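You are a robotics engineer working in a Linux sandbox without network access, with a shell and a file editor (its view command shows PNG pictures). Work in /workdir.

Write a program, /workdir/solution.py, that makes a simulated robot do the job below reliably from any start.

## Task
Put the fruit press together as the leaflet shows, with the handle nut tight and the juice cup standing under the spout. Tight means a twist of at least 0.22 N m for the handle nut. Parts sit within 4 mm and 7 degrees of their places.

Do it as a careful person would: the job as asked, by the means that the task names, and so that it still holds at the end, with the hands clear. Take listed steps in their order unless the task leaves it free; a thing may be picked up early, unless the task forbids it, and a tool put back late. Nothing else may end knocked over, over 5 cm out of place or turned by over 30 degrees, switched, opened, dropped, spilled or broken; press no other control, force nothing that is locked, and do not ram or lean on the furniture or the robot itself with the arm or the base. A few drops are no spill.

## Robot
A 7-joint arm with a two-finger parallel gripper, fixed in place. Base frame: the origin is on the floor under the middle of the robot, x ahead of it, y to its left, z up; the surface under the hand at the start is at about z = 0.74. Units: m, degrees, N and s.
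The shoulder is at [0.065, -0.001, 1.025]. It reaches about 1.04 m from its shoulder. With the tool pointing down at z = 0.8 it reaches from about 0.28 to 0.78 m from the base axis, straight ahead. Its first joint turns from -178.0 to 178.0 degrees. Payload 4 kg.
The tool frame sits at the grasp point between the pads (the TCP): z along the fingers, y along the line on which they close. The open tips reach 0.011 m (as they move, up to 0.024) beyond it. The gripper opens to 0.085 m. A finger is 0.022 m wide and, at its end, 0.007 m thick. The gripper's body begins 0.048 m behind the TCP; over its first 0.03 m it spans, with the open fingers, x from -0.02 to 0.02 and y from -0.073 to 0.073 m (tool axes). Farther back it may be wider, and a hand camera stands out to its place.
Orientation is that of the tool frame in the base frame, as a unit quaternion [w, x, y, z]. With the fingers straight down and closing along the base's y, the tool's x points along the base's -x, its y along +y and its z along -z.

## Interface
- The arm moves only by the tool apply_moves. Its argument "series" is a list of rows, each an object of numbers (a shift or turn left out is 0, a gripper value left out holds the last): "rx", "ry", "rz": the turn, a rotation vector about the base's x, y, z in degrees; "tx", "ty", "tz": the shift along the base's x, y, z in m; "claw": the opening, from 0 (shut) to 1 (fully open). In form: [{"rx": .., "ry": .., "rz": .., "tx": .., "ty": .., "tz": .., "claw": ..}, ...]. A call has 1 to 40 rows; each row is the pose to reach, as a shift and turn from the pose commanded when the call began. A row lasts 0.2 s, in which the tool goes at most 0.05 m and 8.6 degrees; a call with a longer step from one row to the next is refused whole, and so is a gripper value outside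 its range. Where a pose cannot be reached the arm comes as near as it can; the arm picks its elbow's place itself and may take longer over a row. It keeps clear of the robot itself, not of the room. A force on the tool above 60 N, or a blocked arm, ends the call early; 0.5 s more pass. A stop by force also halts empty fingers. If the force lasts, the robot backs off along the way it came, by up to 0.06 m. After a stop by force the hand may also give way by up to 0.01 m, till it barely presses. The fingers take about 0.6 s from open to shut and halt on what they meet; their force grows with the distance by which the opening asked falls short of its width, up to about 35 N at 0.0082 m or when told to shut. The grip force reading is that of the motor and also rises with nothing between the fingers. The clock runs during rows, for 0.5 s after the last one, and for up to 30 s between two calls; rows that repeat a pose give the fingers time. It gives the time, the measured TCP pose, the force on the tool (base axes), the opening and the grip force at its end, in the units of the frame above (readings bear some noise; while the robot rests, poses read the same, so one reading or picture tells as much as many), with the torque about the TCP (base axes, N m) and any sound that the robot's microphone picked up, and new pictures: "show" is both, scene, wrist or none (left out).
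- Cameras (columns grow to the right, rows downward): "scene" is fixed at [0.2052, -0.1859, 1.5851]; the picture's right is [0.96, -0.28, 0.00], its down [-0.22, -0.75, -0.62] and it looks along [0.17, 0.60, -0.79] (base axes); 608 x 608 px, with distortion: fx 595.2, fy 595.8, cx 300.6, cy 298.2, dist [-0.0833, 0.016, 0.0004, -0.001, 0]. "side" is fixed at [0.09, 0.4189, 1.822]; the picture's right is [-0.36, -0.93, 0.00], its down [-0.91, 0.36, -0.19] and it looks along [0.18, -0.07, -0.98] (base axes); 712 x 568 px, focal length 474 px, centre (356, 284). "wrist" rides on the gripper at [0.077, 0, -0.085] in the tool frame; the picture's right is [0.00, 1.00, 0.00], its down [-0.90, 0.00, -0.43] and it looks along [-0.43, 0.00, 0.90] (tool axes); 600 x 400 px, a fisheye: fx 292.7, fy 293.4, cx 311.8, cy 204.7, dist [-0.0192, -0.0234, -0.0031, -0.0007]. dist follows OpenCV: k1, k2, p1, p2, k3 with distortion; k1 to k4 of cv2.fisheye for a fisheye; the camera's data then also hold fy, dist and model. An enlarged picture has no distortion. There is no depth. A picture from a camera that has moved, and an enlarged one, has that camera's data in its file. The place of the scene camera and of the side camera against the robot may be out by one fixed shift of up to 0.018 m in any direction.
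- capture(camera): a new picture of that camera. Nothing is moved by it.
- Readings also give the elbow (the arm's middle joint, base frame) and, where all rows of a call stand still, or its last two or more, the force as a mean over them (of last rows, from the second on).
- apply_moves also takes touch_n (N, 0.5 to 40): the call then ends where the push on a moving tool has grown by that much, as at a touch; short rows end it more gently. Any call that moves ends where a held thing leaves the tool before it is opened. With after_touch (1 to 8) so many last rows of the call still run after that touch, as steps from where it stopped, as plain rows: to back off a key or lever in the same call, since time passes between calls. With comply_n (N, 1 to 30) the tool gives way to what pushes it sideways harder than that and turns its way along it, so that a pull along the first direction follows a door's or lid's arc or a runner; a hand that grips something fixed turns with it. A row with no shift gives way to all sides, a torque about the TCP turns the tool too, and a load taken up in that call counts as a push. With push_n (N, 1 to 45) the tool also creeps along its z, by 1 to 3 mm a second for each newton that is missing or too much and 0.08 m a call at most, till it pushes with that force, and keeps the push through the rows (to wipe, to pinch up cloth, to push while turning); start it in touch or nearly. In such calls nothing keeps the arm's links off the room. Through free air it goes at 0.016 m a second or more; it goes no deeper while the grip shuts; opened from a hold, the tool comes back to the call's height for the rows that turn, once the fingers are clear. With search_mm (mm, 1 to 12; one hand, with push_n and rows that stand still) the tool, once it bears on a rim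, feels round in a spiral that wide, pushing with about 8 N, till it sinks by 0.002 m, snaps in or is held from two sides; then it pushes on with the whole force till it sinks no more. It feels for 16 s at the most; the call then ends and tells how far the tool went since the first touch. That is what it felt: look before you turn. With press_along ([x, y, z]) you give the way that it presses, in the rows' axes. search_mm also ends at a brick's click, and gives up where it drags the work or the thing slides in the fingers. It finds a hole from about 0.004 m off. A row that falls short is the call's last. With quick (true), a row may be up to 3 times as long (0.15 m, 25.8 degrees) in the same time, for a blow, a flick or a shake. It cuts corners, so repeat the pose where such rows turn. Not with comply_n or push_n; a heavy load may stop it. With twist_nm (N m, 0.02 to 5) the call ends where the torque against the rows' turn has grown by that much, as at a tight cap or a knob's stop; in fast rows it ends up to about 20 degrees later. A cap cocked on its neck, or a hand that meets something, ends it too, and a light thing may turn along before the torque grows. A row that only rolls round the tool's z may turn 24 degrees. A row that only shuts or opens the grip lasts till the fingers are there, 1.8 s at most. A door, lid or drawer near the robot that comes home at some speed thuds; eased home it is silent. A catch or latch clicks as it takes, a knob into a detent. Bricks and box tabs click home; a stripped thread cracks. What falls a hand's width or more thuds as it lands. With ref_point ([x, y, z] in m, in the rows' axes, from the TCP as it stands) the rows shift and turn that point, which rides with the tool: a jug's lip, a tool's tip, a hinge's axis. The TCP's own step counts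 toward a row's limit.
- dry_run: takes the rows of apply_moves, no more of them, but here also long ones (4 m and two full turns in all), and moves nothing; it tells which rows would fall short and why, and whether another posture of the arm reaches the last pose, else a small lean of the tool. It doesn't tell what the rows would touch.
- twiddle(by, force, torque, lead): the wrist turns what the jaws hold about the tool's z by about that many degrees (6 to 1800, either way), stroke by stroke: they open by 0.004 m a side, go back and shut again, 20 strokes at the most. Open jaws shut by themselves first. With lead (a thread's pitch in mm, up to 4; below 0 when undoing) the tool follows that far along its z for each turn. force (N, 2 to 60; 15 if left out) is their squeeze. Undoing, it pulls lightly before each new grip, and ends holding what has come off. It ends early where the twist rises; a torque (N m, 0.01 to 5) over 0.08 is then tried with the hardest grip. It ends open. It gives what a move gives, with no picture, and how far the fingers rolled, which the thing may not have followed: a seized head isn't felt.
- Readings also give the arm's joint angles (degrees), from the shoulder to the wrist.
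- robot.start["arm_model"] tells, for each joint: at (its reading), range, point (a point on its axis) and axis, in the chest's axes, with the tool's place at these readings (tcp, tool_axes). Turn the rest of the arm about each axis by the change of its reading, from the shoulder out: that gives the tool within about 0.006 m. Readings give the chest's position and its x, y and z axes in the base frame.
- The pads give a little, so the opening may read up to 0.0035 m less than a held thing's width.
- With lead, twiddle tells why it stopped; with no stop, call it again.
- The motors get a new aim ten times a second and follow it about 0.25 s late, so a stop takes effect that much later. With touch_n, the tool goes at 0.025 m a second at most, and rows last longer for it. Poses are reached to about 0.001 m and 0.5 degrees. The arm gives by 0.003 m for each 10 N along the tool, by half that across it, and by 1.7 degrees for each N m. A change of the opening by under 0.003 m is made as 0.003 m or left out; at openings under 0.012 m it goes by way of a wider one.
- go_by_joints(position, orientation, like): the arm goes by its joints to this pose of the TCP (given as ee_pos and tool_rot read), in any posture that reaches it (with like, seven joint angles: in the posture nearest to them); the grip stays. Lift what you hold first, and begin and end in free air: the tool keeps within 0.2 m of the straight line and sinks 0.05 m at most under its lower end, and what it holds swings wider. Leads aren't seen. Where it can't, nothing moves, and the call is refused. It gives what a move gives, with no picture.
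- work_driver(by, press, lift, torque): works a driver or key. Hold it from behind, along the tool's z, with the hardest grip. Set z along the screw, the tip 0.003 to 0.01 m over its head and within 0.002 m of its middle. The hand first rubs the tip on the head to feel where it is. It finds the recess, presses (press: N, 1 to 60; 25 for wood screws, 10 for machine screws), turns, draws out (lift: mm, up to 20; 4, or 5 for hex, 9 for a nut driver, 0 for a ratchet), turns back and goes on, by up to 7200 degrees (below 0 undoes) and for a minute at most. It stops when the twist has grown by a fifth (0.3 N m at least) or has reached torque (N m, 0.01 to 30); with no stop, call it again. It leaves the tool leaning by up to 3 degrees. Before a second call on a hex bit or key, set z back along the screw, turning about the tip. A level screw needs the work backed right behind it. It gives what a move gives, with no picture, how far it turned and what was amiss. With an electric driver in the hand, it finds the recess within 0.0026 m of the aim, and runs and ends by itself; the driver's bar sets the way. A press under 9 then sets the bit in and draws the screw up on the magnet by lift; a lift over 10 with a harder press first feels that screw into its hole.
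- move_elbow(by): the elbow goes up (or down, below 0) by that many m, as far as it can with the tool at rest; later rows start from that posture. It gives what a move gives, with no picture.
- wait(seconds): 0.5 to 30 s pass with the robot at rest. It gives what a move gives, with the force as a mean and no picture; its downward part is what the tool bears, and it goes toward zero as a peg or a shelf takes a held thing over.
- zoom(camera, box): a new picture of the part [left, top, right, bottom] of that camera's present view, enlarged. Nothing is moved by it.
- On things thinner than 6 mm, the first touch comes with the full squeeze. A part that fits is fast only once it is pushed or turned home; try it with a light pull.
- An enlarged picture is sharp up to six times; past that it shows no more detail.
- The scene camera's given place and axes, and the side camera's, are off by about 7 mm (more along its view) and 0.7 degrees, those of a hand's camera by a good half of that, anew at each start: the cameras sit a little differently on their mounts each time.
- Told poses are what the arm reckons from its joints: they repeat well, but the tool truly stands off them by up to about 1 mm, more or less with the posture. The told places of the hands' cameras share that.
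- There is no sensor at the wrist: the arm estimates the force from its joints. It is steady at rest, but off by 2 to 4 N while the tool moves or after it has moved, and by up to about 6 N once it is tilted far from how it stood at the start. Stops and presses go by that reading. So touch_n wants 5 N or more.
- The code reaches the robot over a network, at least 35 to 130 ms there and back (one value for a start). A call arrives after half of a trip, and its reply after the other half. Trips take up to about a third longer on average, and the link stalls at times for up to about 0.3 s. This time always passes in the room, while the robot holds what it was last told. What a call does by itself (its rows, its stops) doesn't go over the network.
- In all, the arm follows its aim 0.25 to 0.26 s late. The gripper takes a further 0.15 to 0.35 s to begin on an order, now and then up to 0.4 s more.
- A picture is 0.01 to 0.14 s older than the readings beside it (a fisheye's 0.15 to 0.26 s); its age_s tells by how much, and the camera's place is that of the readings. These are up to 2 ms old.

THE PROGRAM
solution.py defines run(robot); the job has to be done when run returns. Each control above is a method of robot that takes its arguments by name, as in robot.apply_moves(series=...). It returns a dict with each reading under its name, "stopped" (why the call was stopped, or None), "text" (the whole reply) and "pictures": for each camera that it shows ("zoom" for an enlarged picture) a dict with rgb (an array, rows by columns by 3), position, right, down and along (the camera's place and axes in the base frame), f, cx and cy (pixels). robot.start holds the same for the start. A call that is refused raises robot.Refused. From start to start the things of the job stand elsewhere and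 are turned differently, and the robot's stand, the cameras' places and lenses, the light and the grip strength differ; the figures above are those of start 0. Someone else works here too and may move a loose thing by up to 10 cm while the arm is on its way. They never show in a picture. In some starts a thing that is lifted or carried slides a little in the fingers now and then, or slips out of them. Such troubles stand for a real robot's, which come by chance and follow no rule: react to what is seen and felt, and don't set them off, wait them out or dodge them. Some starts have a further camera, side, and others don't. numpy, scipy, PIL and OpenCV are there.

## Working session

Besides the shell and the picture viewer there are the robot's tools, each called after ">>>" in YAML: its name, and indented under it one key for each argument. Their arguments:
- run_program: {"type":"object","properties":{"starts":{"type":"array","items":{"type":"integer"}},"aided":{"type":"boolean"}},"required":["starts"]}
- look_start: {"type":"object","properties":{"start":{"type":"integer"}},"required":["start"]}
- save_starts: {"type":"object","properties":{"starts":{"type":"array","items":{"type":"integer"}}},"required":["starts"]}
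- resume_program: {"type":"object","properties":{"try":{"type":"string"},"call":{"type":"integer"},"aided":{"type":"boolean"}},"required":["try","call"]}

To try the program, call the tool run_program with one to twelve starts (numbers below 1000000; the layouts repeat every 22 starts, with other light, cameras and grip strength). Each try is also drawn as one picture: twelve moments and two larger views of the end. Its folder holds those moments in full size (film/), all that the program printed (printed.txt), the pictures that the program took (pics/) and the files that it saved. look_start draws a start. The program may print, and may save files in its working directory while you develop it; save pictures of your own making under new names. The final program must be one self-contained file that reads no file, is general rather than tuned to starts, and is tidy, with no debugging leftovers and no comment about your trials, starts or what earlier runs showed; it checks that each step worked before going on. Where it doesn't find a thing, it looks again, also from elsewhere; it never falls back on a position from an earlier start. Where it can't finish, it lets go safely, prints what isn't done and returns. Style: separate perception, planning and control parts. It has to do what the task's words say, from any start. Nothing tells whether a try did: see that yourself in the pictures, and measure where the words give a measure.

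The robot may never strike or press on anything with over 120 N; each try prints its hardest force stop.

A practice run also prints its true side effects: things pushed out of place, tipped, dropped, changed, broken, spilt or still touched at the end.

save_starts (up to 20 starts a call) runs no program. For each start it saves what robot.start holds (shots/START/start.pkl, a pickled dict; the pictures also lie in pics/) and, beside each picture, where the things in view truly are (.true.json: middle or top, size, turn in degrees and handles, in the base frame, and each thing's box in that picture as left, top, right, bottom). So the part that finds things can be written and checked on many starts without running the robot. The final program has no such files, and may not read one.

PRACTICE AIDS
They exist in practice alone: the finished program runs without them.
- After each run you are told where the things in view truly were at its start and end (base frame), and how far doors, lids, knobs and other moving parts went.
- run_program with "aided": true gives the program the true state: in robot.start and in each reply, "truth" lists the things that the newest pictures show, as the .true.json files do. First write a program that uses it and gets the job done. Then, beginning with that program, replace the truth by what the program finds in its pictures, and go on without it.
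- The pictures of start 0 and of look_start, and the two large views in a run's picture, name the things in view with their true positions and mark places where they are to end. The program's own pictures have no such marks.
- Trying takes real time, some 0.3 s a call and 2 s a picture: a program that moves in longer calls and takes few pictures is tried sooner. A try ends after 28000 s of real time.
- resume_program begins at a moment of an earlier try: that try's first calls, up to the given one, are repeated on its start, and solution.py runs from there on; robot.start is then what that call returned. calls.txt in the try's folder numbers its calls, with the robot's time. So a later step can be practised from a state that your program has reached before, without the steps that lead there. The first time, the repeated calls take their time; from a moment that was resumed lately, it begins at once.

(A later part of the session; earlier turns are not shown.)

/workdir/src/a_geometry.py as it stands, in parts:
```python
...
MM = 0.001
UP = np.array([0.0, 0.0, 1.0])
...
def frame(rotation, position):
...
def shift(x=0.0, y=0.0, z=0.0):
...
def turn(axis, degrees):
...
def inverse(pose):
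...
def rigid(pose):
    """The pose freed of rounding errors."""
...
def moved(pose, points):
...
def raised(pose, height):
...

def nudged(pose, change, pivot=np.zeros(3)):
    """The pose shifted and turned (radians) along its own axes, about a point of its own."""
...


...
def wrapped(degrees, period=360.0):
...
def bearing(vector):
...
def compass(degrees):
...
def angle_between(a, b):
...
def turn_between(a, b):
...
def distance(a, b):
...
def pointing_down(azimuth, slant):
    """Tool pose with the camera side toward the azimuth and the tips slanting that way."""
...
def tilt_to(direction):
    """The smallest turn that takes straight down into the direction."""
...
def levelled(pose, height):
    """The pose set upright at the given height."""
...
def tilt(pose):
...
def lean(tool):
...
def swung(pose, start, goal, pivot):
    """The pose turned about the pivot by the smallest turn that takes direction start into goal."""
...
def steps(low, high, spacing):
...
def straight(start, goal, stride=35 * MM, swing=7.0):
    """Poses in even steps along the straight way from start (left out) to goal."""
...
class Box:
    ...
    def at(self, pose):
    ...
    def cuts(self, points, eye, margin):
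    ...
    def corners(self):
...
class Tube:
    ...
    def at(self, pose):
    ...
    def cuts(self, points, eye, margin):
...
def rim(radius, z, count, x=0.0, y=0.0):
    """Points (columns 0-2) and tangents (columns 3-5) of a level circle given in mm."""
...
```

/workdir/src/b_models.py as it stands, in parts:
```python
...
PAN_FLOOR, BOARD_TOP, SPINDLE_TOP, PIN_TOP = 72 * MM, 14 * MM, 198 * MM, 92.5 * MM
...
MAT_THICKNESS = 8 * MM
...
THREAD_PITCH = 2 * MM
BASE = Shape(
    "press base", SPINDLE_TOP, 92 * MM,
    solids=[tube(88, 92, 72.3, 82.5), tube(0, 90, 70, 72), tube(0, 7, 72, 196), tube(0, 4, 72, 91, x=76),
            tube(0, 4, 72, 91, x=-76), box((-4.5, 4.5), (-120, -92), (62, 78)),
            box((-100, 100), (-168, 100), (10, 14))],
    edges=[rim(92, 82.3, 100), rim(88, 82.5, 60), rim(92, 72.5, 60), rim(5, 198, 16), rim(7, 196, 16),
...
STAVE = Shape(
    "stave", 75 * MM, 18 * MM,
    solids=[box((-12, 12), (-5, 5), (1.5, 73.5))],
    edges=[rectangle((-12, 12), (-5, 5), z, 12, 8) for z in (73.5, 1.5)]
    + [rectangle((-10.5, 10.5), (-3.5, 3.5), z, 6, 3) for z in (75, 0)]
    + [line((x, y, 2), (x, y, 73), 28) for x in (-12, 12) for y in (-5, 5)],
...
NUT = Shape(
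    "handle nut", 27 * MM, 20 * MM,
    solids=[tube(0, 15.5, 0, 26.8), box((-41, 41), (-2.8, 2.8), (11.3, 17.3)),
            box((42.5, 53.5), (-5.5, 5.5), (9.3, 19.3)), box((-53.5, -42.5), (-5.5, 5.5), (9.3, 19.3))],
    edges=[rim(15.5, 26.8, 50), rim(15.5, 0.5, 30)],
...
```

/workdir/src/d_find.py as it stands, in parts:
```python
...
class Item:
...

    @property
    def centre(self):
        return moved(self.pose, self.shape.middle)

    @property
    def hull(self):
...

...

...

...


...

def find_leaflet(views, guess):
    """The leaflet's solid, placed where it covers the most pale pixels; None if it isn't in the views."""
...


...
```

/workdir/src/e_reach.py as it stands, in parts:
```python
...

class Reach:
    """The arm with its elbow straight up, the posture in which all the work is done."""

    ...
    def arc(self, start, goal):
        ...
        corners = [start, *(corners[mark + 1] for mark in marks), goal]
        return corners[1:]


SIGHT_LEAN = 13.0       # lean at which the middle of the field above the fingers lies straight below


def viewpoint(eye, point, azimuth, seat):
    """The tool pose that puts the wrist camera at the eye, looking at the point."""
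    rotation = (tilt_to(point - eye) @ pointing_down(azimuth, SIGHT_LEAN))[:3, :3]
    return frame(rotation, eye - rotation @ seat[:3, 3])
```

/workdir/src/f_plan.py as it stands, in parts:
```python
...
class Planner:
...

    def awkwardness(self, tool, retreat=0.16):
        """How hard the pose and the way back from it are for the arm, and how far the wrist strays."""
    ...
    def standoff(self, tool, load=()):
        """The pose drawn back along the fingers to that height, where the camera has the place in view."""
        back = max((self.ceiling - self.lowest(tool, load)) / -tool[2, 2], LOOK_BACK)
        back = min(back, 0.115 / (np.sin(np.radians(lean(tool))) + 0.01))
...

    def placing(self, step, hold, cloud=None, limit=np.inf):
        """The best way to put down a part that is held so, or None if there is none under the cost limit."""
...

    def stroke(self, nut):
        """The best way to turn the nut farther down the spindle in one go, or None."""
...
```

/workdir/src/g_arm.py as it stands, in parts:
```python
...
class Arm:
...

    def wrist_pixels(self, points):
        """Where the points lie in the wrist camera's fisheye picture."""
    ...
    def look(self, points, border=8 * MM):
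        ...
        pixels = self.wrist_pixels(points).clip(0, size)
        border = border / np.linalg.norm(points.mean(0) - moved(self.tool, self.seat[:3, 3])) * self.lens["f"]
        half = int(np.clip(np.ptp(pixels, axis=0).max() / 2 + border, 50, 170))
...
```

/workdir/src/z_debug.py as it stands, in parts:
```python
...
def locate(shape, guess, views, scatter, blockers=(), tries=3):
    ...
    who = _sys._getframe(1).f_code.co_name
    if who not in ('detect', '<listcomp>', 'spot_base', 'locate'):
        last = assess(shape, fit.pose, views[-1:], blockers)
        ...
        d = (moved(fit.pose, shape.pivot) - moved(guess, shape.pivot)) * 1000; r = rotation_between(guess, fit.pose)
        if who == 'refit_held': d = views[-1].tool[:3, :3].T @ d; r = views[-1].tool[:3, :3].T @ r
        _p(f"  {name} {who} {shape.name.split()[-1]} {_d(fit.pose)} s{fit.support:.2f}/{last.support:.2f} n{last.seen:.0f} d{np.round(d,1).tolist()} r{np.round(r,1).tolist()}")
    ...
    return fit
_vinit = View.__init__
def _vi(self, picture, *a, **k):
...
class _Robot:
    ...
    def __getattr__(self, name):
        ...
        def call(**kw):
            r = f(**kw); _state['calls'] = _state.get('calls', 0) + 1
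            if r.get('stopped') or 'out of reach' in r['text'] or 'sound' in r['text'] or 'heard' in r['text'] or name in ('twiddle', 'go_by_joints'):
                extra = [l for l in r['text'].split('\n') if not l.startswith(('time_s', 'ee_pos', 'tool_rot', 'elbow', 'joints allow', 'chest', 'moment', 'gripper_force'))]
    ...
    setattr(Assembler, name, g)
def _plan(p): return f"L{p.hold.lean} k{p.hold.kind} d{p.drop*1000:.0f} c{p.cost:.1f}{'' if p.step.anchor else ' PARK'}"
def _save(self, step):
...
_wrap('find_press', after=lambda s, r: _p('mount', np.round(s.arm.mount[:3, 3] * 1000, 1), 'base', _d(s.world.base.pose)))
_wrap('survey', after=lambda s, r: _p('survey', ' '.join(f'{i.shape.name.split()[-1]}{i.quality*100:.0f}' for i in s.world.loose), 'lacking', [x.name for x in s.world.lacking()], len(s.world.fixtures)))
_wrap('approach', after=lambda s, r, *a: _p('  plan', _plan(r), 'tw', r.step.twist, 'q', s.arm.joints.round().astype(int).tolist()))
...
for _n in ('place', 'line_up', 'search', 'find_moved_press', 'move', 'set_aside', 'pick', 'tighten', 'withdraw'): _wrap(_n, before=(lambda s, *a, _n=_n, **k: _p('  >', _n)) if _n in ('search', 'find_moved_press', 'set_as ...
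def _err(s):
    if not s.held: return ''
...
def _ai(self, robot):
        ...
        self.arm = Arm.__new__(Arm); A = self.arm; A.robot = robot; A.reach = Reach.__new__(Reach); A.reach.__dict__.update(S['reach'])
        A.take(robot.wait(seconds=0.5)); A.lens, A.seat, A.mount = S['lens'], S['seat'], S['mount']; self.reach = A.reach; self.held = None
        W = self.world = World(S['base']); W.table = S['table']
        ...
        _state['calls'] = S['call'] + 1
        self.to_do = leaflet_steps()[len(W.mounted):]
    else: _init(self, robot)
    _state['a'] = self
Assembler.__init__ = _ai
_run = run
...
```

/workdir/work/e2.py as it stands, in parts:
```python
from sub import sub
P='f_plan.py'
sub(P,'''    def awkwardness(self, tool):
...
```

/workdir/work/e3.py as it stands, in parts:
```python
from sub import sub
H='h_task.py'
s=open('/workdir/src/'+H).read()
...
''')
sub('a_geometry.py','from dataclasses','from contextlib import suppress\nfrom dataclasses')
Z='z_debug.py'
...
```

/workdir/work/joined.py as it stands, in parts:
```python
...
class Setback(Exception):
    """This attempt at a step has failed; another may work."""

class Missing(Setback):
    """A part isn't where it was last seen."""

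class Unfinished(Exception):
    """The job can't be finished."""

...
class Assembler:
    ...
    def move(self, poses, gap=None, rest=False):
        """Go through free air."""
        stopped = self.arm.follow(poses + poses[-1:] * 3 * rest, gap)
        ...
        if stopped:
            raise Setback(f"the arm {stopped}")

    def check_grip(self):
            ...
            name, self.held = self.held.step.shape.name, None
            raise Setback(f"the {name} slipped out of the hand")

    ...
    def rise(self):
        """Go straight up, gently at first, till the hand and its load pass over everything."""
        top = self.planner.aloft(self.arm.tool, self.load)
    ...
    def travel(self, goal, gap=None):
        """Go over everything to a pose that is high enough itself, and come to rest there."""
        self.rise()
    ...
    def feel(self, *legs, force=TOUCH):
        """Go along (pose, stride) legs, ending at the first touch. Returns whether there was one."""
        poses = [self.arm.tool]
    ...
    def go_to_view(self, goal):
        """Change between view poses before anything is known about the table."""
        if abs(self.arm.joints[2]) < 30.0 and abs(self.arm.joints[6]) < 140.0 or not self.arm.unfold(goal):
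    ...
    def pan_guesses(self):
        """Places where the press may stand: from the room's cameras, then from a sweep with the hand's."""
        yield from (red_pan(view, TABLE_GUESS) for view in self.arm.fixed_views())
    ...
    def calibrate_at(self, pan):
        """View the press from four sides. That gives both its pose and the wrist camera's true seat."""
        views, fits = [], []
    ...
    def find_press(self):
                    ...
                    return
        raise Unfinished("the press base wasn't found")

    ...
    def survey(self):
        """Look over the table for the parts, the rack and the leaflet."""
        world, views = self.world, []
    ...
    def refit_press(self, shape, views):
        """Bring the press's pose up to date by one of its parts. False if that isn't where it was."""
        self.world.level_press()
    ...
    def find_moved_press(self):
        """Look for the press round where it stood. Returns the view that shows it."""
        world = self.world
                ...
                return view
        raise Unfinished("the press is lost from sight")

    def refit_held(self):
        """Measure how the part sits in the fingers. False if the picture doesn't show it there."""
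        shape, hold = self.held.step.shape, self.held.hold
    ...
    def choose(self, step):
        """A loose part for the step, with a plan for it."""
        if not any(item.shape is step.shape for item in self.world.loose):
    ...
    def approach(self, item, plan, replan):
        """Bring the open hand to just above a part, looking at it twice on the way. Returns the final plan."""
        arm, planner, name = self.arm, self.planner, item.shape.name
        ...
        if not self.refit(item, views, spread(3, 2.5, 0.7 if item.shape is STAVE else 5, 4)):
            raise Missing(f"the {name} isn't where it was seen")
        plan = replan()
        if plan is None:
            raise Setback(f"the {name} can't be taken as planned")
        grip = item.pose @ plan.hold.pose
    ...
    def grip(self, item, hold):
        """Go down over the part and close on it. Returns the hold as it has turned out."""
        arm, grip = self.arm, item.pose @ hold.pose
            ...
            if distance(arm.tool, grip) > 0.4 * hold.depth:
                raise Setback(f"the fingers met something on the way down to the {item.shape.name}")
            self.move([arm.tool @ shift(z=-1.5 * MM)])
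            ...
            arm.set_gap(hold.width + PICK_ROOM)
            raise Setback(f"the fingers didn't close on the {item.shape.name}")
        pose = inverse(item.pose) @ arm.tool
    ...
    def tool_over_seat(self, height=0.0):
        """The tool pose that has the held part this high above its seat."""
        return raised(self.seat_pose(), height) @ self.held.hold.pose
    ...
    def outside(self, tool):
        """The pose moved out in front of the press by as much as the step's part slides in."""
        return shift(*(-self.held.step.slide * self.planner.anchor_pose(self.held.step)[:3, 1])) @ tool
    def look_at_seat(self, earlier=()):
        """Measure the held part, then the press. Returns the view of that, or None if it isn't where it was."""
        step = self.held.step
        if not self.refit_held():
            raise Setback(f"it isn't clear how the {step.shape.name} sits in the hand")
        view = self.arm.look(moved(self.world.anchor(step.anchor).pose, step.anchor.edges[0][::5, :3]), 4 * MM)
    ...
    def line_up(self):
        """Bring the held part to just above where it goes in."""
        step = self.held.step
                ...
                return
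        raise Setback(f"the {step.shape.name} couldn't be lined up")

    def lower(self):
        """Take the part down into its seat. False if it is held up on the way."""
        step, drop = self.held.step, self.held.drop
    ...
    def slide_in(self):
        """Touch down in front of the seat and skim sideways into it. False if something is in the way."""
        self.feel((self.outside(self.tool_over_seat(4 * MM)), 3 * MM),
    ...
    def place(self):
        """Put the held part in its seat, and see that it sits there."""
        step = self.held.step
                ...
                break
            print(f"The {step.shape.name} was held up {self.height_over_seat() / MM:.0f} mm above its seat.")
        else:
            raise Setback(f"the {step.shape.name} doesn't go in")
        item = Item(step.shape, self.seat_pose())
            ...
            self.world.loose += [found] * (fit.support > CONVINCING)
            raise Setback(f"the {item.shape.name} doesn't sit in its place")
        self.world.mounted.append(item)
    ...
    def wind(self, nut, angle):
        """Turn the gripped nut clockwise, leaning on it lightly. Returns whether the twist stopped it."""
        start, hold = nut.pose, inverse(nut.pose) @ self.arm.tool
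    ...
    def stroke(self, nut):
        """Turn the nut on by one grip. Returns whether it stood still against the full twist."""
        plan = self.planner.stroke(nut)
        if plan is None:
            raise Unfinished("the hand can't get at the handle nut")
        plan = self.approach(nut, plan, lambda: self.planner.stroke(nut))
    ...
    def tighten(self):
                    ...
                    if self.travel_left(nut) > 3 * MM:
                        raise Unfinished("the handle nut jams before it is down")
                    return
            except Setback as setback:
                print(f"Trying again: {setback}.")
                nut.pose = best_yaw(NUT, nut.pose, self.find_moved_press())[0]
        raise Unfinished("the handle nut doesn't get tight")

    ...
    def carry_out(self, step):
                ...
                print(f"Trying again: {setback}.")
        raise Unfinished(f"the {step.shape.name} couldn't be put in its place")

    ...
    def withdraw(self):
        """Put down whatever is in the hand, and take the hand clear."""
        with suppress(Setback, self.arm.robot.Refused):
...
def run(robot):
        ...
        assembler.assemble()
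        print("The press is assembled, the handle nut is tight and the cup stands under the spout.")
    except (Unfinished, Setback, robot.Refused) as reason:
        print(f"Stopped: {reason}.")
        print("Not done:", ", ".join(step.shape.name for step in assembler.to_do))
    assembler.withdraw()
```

```bash
cd /workdir; cat > src/h_task.py <<'EOF'


# ======================================================================================
# Control: the job
# ======================================================================================

class Setback(Exception):
    """This attempt at a step has failed; another may work."""


class Missing(Setback):
    """A part isn't where it was last seen."""


class Unfinished(Exception):
    """The job can't be finished."""


# Places to look at, as (metres farther out, degrees to the left) from the press, seen from the robot.
NEAR_TILES = [(-0.05, -24), (-0.03, -46), (0.18, -30), (0.22, -3), (0.22, 20), (0.15, 38), (-0.02, 27)]
MORE_TILES = [(0.0, 0), (0.05, 50), (0.33, 30), (0.1, 12), (-0.14, 5), (0.08, -15), (0.32, -18), (0.1, -44)]

TOUCH, PUSH = 8.0, 16.0     # N
TIGHTENING = 0.8            # N m; the 0.22 asked for, and a margin for the noise of the arm's reading
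HOVER = 9 * MM              # so far above its guide a part waits for the last look
ATTEMPTS, STROKES = 12, 60


class Assembler:
    def __init__(self, robot):
        self.arm = Arm(robot)
        self.reach = self.arm.reach
        self.world = self.planner = None
        self.held = None        # the plan for the part in the hand
        self.astray = None      # where a part was last known to be, if it has gone missing
        self.to_do = leaflet_steps()

    # ---- moving

    def move(self, poses, gap=None, rest=False):
        """Go through free air."""
        stopped = self.arm.follow(poses + poses[-1:] * 3 * rest, gap)
        self.check_grip()
        if stopped:
            raise Setback(f"the arm {stopped}")

    def check_grip(self):
        if self.held and self.arm.gap < self.held.hold.width - 6 * MM:
            name, self.astray, self.held = self.held.step.shape.name, self.held_item.centre, None
            raise Setback(f"the {name} slipped out of the hand")

    @property
    def held_item(self):
        return Item(self.held.step.shape, self.arm.tool @ inverse(self.held.hold.pose))

    @property
    def load(self):
        return [moved(inverse(self.held.hold.pose), self.held.step.shape.hull)] if self.held else []

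    def rise(self):
        """Go straight up, gently at first, till the hand and its load pass over everything."""
        top = self.planner.aloft(self.arm.tool, self.load)
        if top[2, 3] > self.arm.tool[2, 3] + 3 * MM:
            clear = raised(self.arm.tool, min(top[2, 3] - self.arm.tool[2, 3], 28 * MM))
            self.move(straight(self.arm.tool, clear, 6 * MM) + straight(clear, top, 30 * MM))

    def travel(self, goal, gap=None):
        """Go over everything to a pose that is high enough itself, and come to rest there."""
        self.rise()
        if not self.held and (abs(self.arm.joints[2]) > 45.0 or abs(self.arm.joints[4]) > 120.0):
            self.arm.unfold(self.arm.tool if self.reach.posture(self.arm.tool)[5] > 0.0 else goal)
        self.move(self.reach.arc(self.arm.tool, goal), gap, rest=True)

    def feel(self, *legs, force=TOUCH):
        """Go along (pose, stride) legs, ending at the first touch. Returns whether there was one."""
        poses = [self.arm.tool]
        for goal, stride in legs:
            poses += straight(poses[-1], goal, stride)
        touched = self.arm.follow(poses[1:], touch_n=force)
        self.check_grip()
        return bool(touched)

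    # ---- finding the press

    def view_from(self, eye, point, yaw=0.0):
        return self.reach.viewpoint(eye, point, self.arm.seat, yaw)

    def go_to_view(self, goal):
        """Change between view poses before anything is known about the table."""
        if abs(self.arm.joints[2]) < 30.0 and abs(self.arm.joints[6]) < 140.0 or not self.arm.unfold(goal):
            self.move(self.reach.arc(self.arm.tool, goal), OPEN_GAP, rest=True)

    def pan_guesses(self):
        """Places where the press may stand: from the room's cameras, then from a sweep with the hand's."""
        yield from (red_pan(view, TABLE_GUESS) for view in self.arm.fixed_views())
        ahead = self.reach.azimuth(self.arm.tool[:3, 3])
        for aside in (0.0, 35.0, 70.0, -35.0):
            point = self.reach.point(ahead + aside, 0.55, TABLE_GUESS)
            self.go_to_view(self.view_from(self.reach.point(ahead + aside, 0.45, TABLE_GUESS + 0.48), point))
            yield red_pan(self.arm.look(point, 0.25), TABLE_GUESS)

    def calibrate_at(self, pan):
        """View the press from four sides. That gives both its pose and the wrist camera's true seat."""
        views, fits = [], []
        for yaw, side, slant in ((0, 180, 15), (100, -90, 20), (0, 0, 10), (-100, 90, 20)):
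            way = np.cos(np.radians(slant)) * UP + np.sin(np.radians(slant)) * compass(self.reach.azimuth(pan) + side)
            goal = self.view_from(pan + 0.36 * way, pan, yaw)
            if views:
                self.move(self.reach.arc(self.arm.tool, goal), rest=True)
            else:
                self.go_to_view(goal)
            views.append(self.arm.look(pan, 0.15 if fits else 0.18))
            fits.append(spot_base(views[-1], TABLE_GUESS))
            if fits[-1].support < CONVINCING:
                return None, fits[-1]
            pan = fits[-1].pose[:3, 3] + PAN_FLOOR * UP
        return calibrate(views, [fit.pose for fit in fits])

    def find_press(self):
        for pan in self.pan_guesses():
            for _ in range(2 if pan is not None else 0):
                mount, fit = self.calibrate_at(pan)
                if mount is None:
                    break
                if fit.support > CONVINCING:
                    self.arm.mount, self.world = mount, World(fit.pose)
                    self.planner = Planner(self.world, self.reach)
                    return
        raise Unfinished("the press base wasn't found")

    def find_moved_press(self):
        """Look for the press round where it stood. Returns the view that shows it."""
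        world = self.world
        for tile in ((0.0, 0.0), (0.05, 15.0), (0.05, -15.0)):
            view = self.look_over(self.tile(*tile))
            mounted = [solid.at(inverse(world.base.pose)) for item in world.mounted for solid in item.solids]
            fit = spot_base(view, world.table, mounted)
            if fit.support > CONVINCING:
                world.move_press(world.base, levelled(fit.pose, world.table))
                return view
        raise Unfinished("the press is lost from sight")

    # ---- finding the parts

    def tile(self, outward, leftward):
        centre, reach = self.world.base.centre, self.reach
        return reach.point(reach.azimuth(centre) + leftward, reach.radius(centre) + outward, self.world.table)

    def look_over(self, point):
        """A wide view of the table round the point."""
        point = np.r_[point[:2], self.world.table]
        toward_middle = self.tile(-0.08, 0.0) - point
        share = max(0.15, 1 - 0.3 / max(np.linalg.norm(toward_middle), MM))
        self.travel(self.view_from(point + share * toward_middle + 0.46 * UP, point), OPEN_GAP if not self.held else None)
        return self.arm.look(point, 0.19)

    def survey(self):
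        """Look over the table for the parts, the rack and the leaflet."""
        world, views = self.world, []
        for tile in NEAR_TILES:
            views.append(self.look_over(self.tile(*tile)))
            found = detect(views[-1], KIT, world.table + 0.75 * MAT_THICKNESS, world.base.solids)
            world.merge([item for item in found if self.planner.at_hand(item)])
        guess = shift(*self.tile(0.2, 0.0)) @ turn("z", self.reach.azimuth(world.base.centre))
        leaflet = find_leaflet(views, guess)
        world.fixtures = [RACK.at(item.pose) for item in world.loose_parts(STAVE)] + ([leaflet] if leaflet else [])
        self.planner.mark_area()

    def confirm(self, item, view):
        """Look at a sighting from nearer and from another side. Returns whether that bears it out."""
        self.travel(self.planner.vantage(item, view.eye, self.arm.seat))
        closer = self.arm.look(item.hull, 35 * MM)
        fit = relocate(item, [view, closer], self.world.blockers(item.centre), 6.0)
        item.pose, item.quality = fit.pose, judge(item.shape, fit, closer)
        return item.quality > 0.55 and self.world.has_room_for(item, 2 * MM)

    def search(self, shape):
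        """Look for a part: round where it went astray if that is known, or else all over the table."""
        points = [self.tile(*tile) for tile in NEAR_TILES + MORE_TILES]
        if self.astray is not None:
            points = [self.astray] + sorted(points, key=lambda point: np.linalg.norm(point - self.astray))[:4]
        self.astray = None
        for point in points:
            view = self.look_over(point)
            for item in detect_fallen(view, shape, self.world):
                if self.planner.at_hand(item) and self.confirm(item, view):
                    self.world.loose.append(item)
                    return

    # ---- measuring

    def refit(self, item, views, slack):
        """Bring a part's pose up to date. False if the last view doesn't show it there."""
        fit = relocate(item, views, self.world.blockers(item.centre, without=item), slack)
        if fit.support < CONVINCING:
            return False
        item.pose = fit.pose
        if item in self.world.mounted:
            item.pose = swung(item.pose, item.pose[:3, 2], UP, item.centre)
        return True

    def refit_held(self):
        """Measure how the part sits in the fingers. False if the picture doesn't show it there."""
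        view = self.arm.look(self.held_item.hull, 6 * MM)
        fit = locate_held(self.held.step.shape, self.held.hold.pose, view)
        if fit.support < CONVINCING:
            return False
        self.held.hold = replace(self.held.hold, pose=rigid(inverse(fit.pose) @ view.tool))
        return True

    def refit_press(self, shape, views):
        """Bring the press's pose up to date by one of its parts. False if that isn't where it was."""
        self.world.level_press()
        anchor = self.world.anchor(shape)
        blockers = self.world.blockers(anchor.centre, without=anchor) + self.held_item.solids
        fit = locate(shape, anchor.pose, views, spread(1.5, 0.5, 0.1, 0.7), blockers, tries=2)
        if fit.seen < 40:       # the hand and its load hide it, so the last look still stands
            return len(views) > 1
        if fit.support > 0.8 * CONVINCING:
            self.world.move_press(anchor, fit.pose)
        return fit.support > 0.8 * CONVINCING

    def inspect(self, item, aside=0.0):
        """Draw the hand back and measure a part that it has let go of."""
        self.travel(self.planner.standoff(self.arm.tool) if not aside else
                    self.planner.vantage(item, self.arm.eye, self.arm.seat))
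        view = self.arm.look(item.hull, 25 * MM)
        if item.shape is NUT:
            item.pose = best_yaw(NUT, item.pose, view)[0]
        return locate(item.shape, item.pose, [view], spread(1, 1, 1.5, 1.5), self.world.blockers(item.centre, item))

    # ---- picking up

    def choose(self, step):
        """A loose part for the step, with a plan for it."""
        for _ in range(4):
            if self.astray is not None or all(len(item.missed) > 1 for item in self.world.loose_parts(step.shape)):
                self.search(step.shape)
            items = sorted(self.world.loose_parts(step.shape),
                           key=lambda item: (len(item.missed), np.linalg.norm(item.centre - self.world.base.centre)))
            for item in items:
                plan = self.planner.fetching(item, step, self.arm.tool)
                if plan:
                    return item, plan
            if items:
                self.lose(items[0])
        raise Unfinished(f"there is no {step.shape.name} that the hand can get at")

    def lose(self, item):
        self.world.loose.remove(item)
        self.astray = item.centre

    def approach(self, item, plan, replan):
        """Bring the open hand to just above a part, looking at it twice on the way. Returns the final plan."""
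        arm, planner, name = self.arm, self.planner, item.shape.name
        self.travel(planner.standoff(item.pose @ plan.hold.pose), plan.hold.opening)
        views = [arm.look(item.hull, 20 * MM)]
        if not self.refit(item, views, 3.0):
            raise Missing(f"the {name} isn't where it was seen")
        plan = replan()
        if plan is None:
            raise Setback(f"the {name} can't be taken as planned")
        grip = item.pose @ plan.hold.pose
        if turn_between(arm.tool, grip) > 10.0 or abs(arm.gap - plan.hold.opening) > 5 * MM:
            self.travel(planner.standoff(grip), plan.hold.opening)
        self.move(straight(arm.tool, backed_off(grip, plan.hold.depth + 12 * MM), 25 * MM), rest=True)
        views.append(arm.look(item.hull))
        if not self.refit(item, views, 1.5):
            self.move(straight(arm.tool, planner.standoff(grip)))
            raise Missing(f"the {name} isn't where it was seen")
        return plan

    def grip(self, item, hold):
        """Go down over the part and close on it. Returns the hold as it has turned out."""
        arm, grip = self.arm, item.pose @ hold.pose
        advance = (tip_reach(hold.width) - tip_reach(arm.gap)) * -grip[2, 2]     # of the tips as they close
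        legs = [(backed_off(grip, hold.depth + 4 * MM), 5 * MM), (backed_off(grip, 4 * MM), 4 * MM), (grip, 2 * MM)]
        if self.feel(*legs, *[(raised(grip, -advance - 4 * MM), 1.5 * MM)] * hold.grounded):
            if arm.tool[2, 3] - grip[2, 3] > 0.4 * hold.depth:
                self.move(straight(arm.tool, backed_off(grip, hold.depth + 12 * MM), 6 * MM))
                raise Setback(f"the fingers met something on the way down to the {item.shape.name}")
            self.move([raised(arm.tool, advance + 0.5 * MM)])
        arm.set_gap(0.0)
        if not -5 * MM < arm.gap - hold.width < 3 * MM:
            arm.set_gap(hold.opening)
            raise Setback(f"the fingers didn't close on the {item.shape.name}")
        pose = inverse(item.pose) @ arm.tool
        return replace(hold, pose=pose @ shift(y=(inverse(pose) @ hold.pose)[1, 3]))    # the jaws centre the part

    def pick(self, step):
        item, plan = self.choose(step)
        try:
            plan = self.approach(item, plan, lambda: self.planner.transfer(item, plan.step, self.arm.tool))
        except Missing:
            self.lose(item)
            raise
        item.missed.append(item.pose @ plan.hold.pose)
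        self.held = replace(plan, hold=self.grip(item, plan.hold))
        self.world.loose.remove(item)
        self.world.vacated.append(item)
        way_out = self.planner.way_from_under_pan(item)
        if way_out.any():
            lifted = raised(self.arm.tool, 3 * MM)
            self.feel((lifted, 2 * MM), (shift(*way_out) @ lifted, 4 * MM))

    # ---- putting down

    def seat_pose(self):
        return self.planner.anchor_pose(self.held.step) @ self.held.seat

    def tool_over_seat(self, height=0.0):
        """The tool pose that has the held part this high above its seat."""
        return raised(self.seat_pose(), height) @ self.held.hold.pose

    def height_over_seat(self):
        return self.arm.tool[2, 3] - self.tool_over_seat()[2, 3]

    def outside(self, tool):
        """The pose moved out in front of the press by as much as the step's part slides in."""
        return shift(*(-self.held.step.slide * self.planner.anchor_pose(self.held.step)[:3, 1])) @ tool

    def look_at_seat(self, earlier=()):
        """Measure the held part, then the press. Returns the view of that, or None if it isn't where it was."""
        step = self.held.step
        if not self.refit_held():
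            raise Setback(f"it isn't clear how the {step.shape.name} sits in the hand")
        view = self.arm.look(moved(self.world.anchor(step.anchor).pose, step.anchor.edges[0][::5, :3]), 4 * MM)
        return view if self.refit_press(step.anchor, [*earlier, view]) else None

    def line_up(self):
        """Bring the held part to just above where it goes in."""
        step = self.held.step
        for _ in range(4):
            self.travel(self.planner.standoff(self.tool_over_seat(), self.load))
            planned = self.tool_over_seat()
            view = self.look_at_seat()
            if view is None:
                self.find_moved_press()
            now = self.tool_over_seat()
            if distance(planned, now) > 3 * MM or turn_between(planned, now) > 3.0:
                self.held = self.planner.placing(step, self.held.hold) or self.held
            if view is None or turn_between(self.arm.tool, self.tool_over_seat()) > 20.0:
                continue
            hover = self.outside(self.tool_over_seat(step.entry + HOVER))
            above = self.reach.within(raised(hover, max(self.arm.tool[2, 3] - hover[2, 3] - 15 * MM, 0.0)))
            self.move(straight(self.arm.tool, above, 20 * MM) + straight(above, hover, 20 * MM), rest=True)
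            if self.look_at_seat([view]):
                return
        raise Setback(f"the {step.shape.name} couldn't be lined up")

    def lower(self):
        """Take the part down into its seat. False if it is held up on the way."""
        step, drop = self.held.step, self.held.drop
        end = drop if drop else -2 * MM
        legs = [(step.entry + HOVER, MM), (step.entry + 4 * MM, 3 * MM), (step.entry - 5 * MM, 1.5 * MM),
                (end + 5 * MM, 5 * MM)]
        legs = [leg for leg in legs if leg[0] > end + 4 * MM] + [(end, 1.5 * MM)]
        self.feel(*((self.tool_over_seat(height), stride) for height, stride in legs), force=PUSH)
        return self.height_over_seat() < drop + 3.5 * MM

    def work_in(self):
        """Feel for the hole with a part that is held up at its rim. False if it still doesn't go home."""
        if self.held.step.drop or self.height_over_seat() > self.held.step.entry + 3 * MM:
            return False
        self.arm.feel_for_hole(10.0, 3 * MM)
        self.check_grip()
        return self.height_over_seat() < 3.5 * MM

    def slide_in(self):
        """Touch down in front of the seat and skim sideways into it. False if something is in the way."""
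        self.feel((self.outside(self.tool_over_seat(4 * MM)), 3 * MM),
                  (self.outside(self.tool_over_seat(-3 * MM)), 1.5 * MM))
        skim = self.height_over_seat() + 1.5 * MM
        if skim > 5 * MM or self.feel((self.outside(self.tool_over_seat(skim)), 2 * MM),
                                      (self.tool_over_seat(skim), 3 * MM)):
            return False
        self.feel((self.tool_over_seat(skim - 2.5 * MM), 1.5 * MM))
        return True

    def let_go(self):
        plan, self.held = self.held, None
        self.arm.set_gap(plan.hold.width + RELEASE_ROOM)

    def set_aside(self):
        """Put the held part down on a free spot of the table, or else back where it was taken from."""
        if self.held.step.anchor:
            parkings = self.planner.parkings(self.held.step.shape)
            plans = filter(None, (self.planner.placing(parking, self.held.hold) for parking in parkings))
            self.held = next(plans, replace(self.held, step=parkings[0], seat=self.world.vacated[-1].pose))
        self.travel(self.planner.standoff(self.tool_over_seat(), self.load))
        self.refit_held()
        self.move(straight(self.arm.tool, self.reach.within(self.tool_over_seat(0.08)), 20 * MM))
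        self.feel((self.tool_over_seat(10 * MM), 5 * MM), (self.tool_over_seat(-8 * MM), 1.5 * MM))
        self.world.loose.append(self.held_item)
        self.let_go()

    def place(self):
        """Put the held part in its seat, and see that it sits there."""
        step = self.held.step
        for again in range(3):
            self.line_up()
            if self.slide_in() if step.slide else self.lower() or again and self.work_in():
                break
            print(f"The {step.shape.name} was held up {self.height_over_seat() / MM:.0f} mm above its seat.")
        else:
            raise Setback(f"the {step.shape.name} doesn't go in")
        item = Item(step.shape, self.seat_pose())
        if step.twist:
            self.wind(item, step.twist)
        self.let_go()
        if not any(sits_as(item, self.inspect(item, aside)) for aside in (False, True, True)):
            self.astray = item.centre
            raise Setback(f"the {item.shape.name} doesn't sit in its place")
        self.world.mounted.append(item)

    # ---- screwing the nut down

    def travel_left(self, nut):
        return nut.pose[2, 3] - self.world.table - STACK[-1]

    def wind(self, nut, angle):
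        """Turn the gripped nut clockwise, leaning on it lightly. Returns whether the twist stopped it."""
        start, hold = nut.pose, inverse(nut.pose) @ self.arm.tool
        turns = steps(0.0, angle, 8.0 if self.travel_left(nut) > 3 * MM else 2.5)[1:]
        poses = [raised(start @ turn("z", -by), -THREAD_PITCH * by / 360) for by in turns]
        stopped = self.arm.follow([raised(pose, -1.2 * MM) @ hold for pose in poses], twist_nm=TIGHTENING)
        nut.pose = min(poses, key=lambda pose: turn_between(pose @ hold, self.arm.tool))
        return bool(stopped)

    def stroke(self, nut):
        """Turn the nut on by one grip. Returns whether it stood still against the full twist."""
        plan = self.planner.stroke(nut)
        if plan is None:
            raise Unfinished("the hand can't get at the handle nut")
        plan = self.approach(nut, plan, lambda: self.planner.stroke(nut))
        self.grip(nut, plan.hold)
        before = nut.pose
        resisted = self.wind(nut, plan.step.twist)
        self.arm.set_gap(plan.hold.opening)
        if resisted or self.travel_left(nut) < 1.5 * MM:
            self.inspect(nut)
        return resisted and abs(wrapped(bearing(nut.pose[:3, 0]) - bearing(before[:3, 0]), NUT.period)) < 10.0

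    def tighten(self):
        nut = self.world.anchor(NUT)
        for _ in range(STROKES):
            try:
                if self.stroke(nut):
                    if self.travel_left(nut) > 3 * MM:
                        raise Unfinished("the handle nut jams before it is down")
                    return
            except Setback as setback:
                print(f"Trying again: {setback}.")
                nut.pose = best_yaw(NUT, nut.pose, self.find_moved_press())[0]
        raise Unfinished("the handle nut doesn't get tight")

    # ---- the job

    def carry_out(self, step):
        for _ in range(ATTEMPTS):
            try:
                if self.held:
                    self.set_aside()
                self.pick(step)
                if self.held.step is step:
                    return self.place()
            except Setback as setback:
                print(f"Trying again: {setback}.")
        raise Unfinished(f"the {step.shape.name} couldn't be put in its place")

    def assemble(self):
        self.find_press()
        self.survey()
        while self.to_do:
            step = self.planner.next_step(self.to_do)
            self.carry_out(step)
            if step.shape is NUT:
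                self.tighten()
            self.to_do.remove(step)

    def withdraw(self):
        """Put down whatever is in the hand, and take the hand clear."""
        with suppress(Setback, self.arm.robot.Refused):
            if self.held:
                self.set_aside()
        with suppress(Setback, self.arm.robot.Refused):
            if self.held:
                fall = self.planner.lowest(self.arm.tool, self.load) - self.world.table
                self.feel((raised(self.arm.tool, -fall), 4 * MM))
                self.let_go()
            if self.planner:
                self.move(straight(self.arm.tool, self.planner.standoff(self.arm.tool), 10 * MM))
                self.rise()


def run(robot):
    assembler = Assembler(robot)
    try:
        assembler.assemble()
        print("The press is assembled, the handle nut is tight and the cup stands under the spout.")
    except (Unfinished, Setback, robot.Refused) as reason:
        print(f"Stopped: {reason}.")
        print("Not done:", ", ".join(step.shape.name for step in assembler.to_do))
    assembler.withdraw()
EOF
cd work; python3 - <<'EOF'
from sub import sub
sub('h_task.py', "def inspect(self, item, aside=0.0):", "def inspect(self, item, from_aside=False):")
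sub('h_task.py', '''        self.travel(self.planner.standoff(self.arm.tool) if not aside else
                    self.planner.vantage(item, self.arm.eye, self.arm.seat))
''', '''        if from_aside:
            self.travel(self.planner.vantage(item, self.arm.eye, self.arm.seat))
        else:
            self.travel(self.planner.standoff(self.arm.tool))
''')
sub('h_task.py', "self.inspect(item, aside)) for aside in", "self.inspect(item, from_aside)) for from_aside in")
sub('h_task.py', "        self.travel(self.view_from(point + share * toward_middle + 0.46 * UP, point), OPEN_GAP if not self.held else None)\n",
 "        eye = point + share * toward_middle + 0.46 * UP\n        self.travel(self.view_from(eye, point), None if self.held else OPEN_GAP)\n")
sub('h_task.py', "np.linalg.norm(points.mean(0)", "np.linalg.norm(points.mean(0)") if False else None
sub('g_arm.py', "    def wrist_pixels(self, points):", "    @property\n    def eye(self):\n        return moved(self.tool, self.seat[:3, 3])\n\n    def wrist_pixels(self, points):")
sub('g_arm.py', "points.mean(0) - moved(self.tool, self.seat[:3, 3]))", "points.mean(0) - self.eye)")
sub('e_reach.py', '''        return corners[1:]


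SIGHT_LEAN = 13.0       # lean at which the middle of the field above the fingers lies straight below


def viewpoint(eye, point, azimuth, seat):
    """The tool pose that puts the wrist camera at the eye, looking at the point."""
    rotation = (tilt_to(point - eye) @ pointing_down(azimuth, SIGHT_LEAN))[:3, :3]
    return frame(rotation, eye - rotation @ seat[:3, 3])
''', '''        return corners[1:]

    def viewpoint(self, eye, point, seat, yaw=0.0):
        """The tool pose that brings the wrist camera, which has that seat, to the eye to look at the point."""
        rotation = (tilt_to(point - eye) @ pointing_down(self.azimuth(eye) + yaw, SIGHT_LEAN))[:3, :3]
        return self.within(frame(rotation, eye - rotation @ seat[:3, 3]))
''')
sub('e_reach.py', '''class Reach:
''', '''SIGHT_LEAN = 13.0       # lean at which the middle of the field above the fingers lies straight below


class Reach:
''')
sub('a_geometry.py', '''def nudged(''', '''def backed_off(tool, height):
    """The tool pose drawn back along its fingers till it is so much higher."""
    return tool @ shift(z=height / tool[2, 2])


def nudged(''')
sub('d_find.py', '''def find_leaflet(''', '''def sits_as(item, fit):
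    """Whether the fit shows the part upright in the place where it belongs."""
    offset = (moved(fit.pose, item.shape.middle) - item.centre) * [1.0, 1.0, 0.7]     # height is the least certain
    return fit.support > 0.5 and np.linalg.norm(offset) < 3.5 * MM and tilt(fit.pose) < 6.5


def find_leaflet(''')
sub('f_plan.py', '''    def awkwardness(self''', '''    def at_hand(self, item):
        """Whether a part lies where one that belongs to the job can lie."""
        return self.reach.radius(item.centre) < 0.95 and np.linalg.norm(item.centre - self.world.base.centre) < 0.6

    def awkwardness(self''')
sub('f_plan.py', '''        back = max((self.ceiling - self.lowest(tool, load)) / -tool[2, 2], LOOK_BACK)''', '''        back = max((self.ceiling - self.lowest(tool, load)) / -tool[2, 2], LOOK_BACK)''')
sub('f_plan.py', '''    def placing(self''', '''    def vantage(self, item, last_eye, seat):
        """A tool pose for a near and open view of the part, from another side than the last."""
        points, blockers = item.hull[::len(item.hull) // 30 + 1], self.world.blockers(item.centre, without=item)

        def cost(tool):
            eye = moved(tool, seat[:3, 3])
            hidden = np.any([solid.cuts(points, eye, -MM) for solid in blockers] or [[False]], axis=0).mean()
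            parallax = min(angle_between(eye - item.centre, last_eye - item.centre), 25.0)
            return self.awkwardness(tool, 0.0) + 4 * hidden - parallax / 12

        eyes = [np.r_[item.centre[:2], self.ceiling + 0.11] + 0.08 * compass(side) for side in range(0, 360, 30)]
        return min((self.aloft(self.reach.viewpoint(eye, item.centre, seat)) for eye in eyes), key=cost)

    def way_from_under_pan(self, item):
        """The sideways shift after which a part can be lifted past the pan."""
        centre = self.world.base.centre
        inset = BASE.radius + 6 * MM - np.linalg.norm((item.hull - centre)[:, :2], axis=1).min()
        below = item.hull[:, 2].min() < self.world.table + PAN_FLOOR / 2
        return 1.3 * max(inset, 0.0) * below * compass(bearing(item.centre - centre))

    def placing(self''')
sub('f_plan.py', '''    def stroke(self''', '''    def fetching(self, item, step, present):
        """The plan that takes the part to its seat or, failing that, to where it can be taken anew."""
        for goal in (step, *self.parkings(item.shape)):
            options = [(self.transfer(replace(item, pose=pose), goal, present), pose) for pose in item.descriptions()]
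            if any(plan for plan, _ in options):
                plan, item.pose = min(options, key=lambda option: option[0].cost if option[0] else np.inf)
                return plan
        return None

    def stroke(self''')
EOF
cd /workdir; python3 - <<'EOF'
s=open('src/z_debug.py').read()
s=s.replace("if who not in ('detect', '<listcomp>', 'spot_base', 'locate'):","if who in ('relocate', 'locate_held'): who = {'relocate': 're', 'locate_held': 'held'}[who] + ('' if who == 'locate_held' else _sys._getframe(2).f_code.co_name[:7])\n    if who not in ('examine', '<listcomp>', 'spot_base', 'locate'):")
s=s.replace("if who == 'refit_held':","if who == 'held':")
s=s.replace('''def _plan(p): return f"L{p.hold.lean} k{p.hold.kind} d''','''def _plan(p): return f"L{lean(p.hold.pose):.0f}{'+' if (inverse(tilt_to(p.hold.pose[:3,2]))@p.hold.pose)[:3,0]@p.hold.pose[:3,2]>=0 else '-'} w{p.hold.width*1000:.0f} dep{p.hold.depth*1000:.0f} d''')
s=s.replace(", 'lacking', [x.name for x in s.world.lacking()]",", 'lacking', [x.name for x in KIT if len(s.world.loose_parts(x)) < KIT[x]]")
s=s.replace("        A.take(robot.wait(seconds=0.5));","        A.aim, A.samples = None, 0; A.take(robot.wait(seconds=0.5)); self.astray = None;")
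s=s.replace("        self.to_do = leaflet_steps()[len(W.mounted):]\n","""        self.to_do = leaflet_steps()
        for m in W.mounted:
            self.to_do.remove(min((s for s in self.to_do if s.shape is m.shape), key=lambda s: distance(self.planner.anchor_pose(s) @ s.seats[0], m.pose)))
""")
s=s.replace("_vinit = View.__init__","""_take = Arm.take
def _tk(self, reading, aim=None):
    self.reading = reading; return _take(self, reading, aim)
Arm.take = _tk
_fallen = detect_fallen
def detect_fallen(view, shape, world):
    import time; t = time.time(); found = _fallen(view, shape, world); name = ''
    for i in found: name = _draw(view, shape, i.pose, world.blockers(i.centre), f"fallen {shape.name} {i.quality:.2f}")
    _p(f"  {name} fallen {shape.name} {time.time()-t:.0f}s", [f"{_d(i.pose)} q{i.quality:.2f}" for i in found])
    _state['nf'] = _state.get('nf', 0) + 1; _os.makedirs('cases', exist_ok=True); it = lambda L: [(i.shape.name, i.pose, i.quality) for i in L]
    _pickle.dump(dict(shape=shape.name, view=(view.pic, view.mount, view.tool, view.gap), table=world.table, base=world.base.pose, mounted=it(world.mounted), loose=it(world.loose)), open(f"cases/fallen{_state['nf']:03d}.pkl", 'wb'))
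    return found
_vinit = View.__init__""")
s=s.replace("name in ('twiddle', 'go_by_joints')","name in ('twiddle', 'go_by_joints') or 'search_mm' in kw")
s=s.replace("def _err(s):","_wrap('confirm', after=lambda s, r, item, v: _p(f'  confirm {r} {_d(item.pose)} q{item.quality:.2f}'))\n_wrap('work_in', after=lambda s, r: _p(f'  worked {r} h {s.height_over_seat()*1000:.1f}', _err(s)))\ndef _err(s):")
open('src/z_debug.py','w').write(s)
EOF
./build.sh; cat work/case.py; awk 'length>120{print FILENAME": "FNR": "length}' src/[a-h]*.py
```

```text
2082 solution.py
from dev import *
SH={k.name:k for k in list(KIT)+[BASE]}
def case(f):
    c=pickle.load(open(f,'rb')); V=[]
    for pic,mount,tool,gap in c['views']:
        V.append(View(dict(pic,rgb=cv2.imdecode(pic['jpg'],1)),mount,tool,gap))
    B=[(Box if n=='Box' else Tube)(**d) for n,d in c['blockers']]
    return SH[c['shape']],c,V,B
src/d_find.py: 122: 121
src/d_find.py: 125: 124
src/f_plan.py: 72: 125
```

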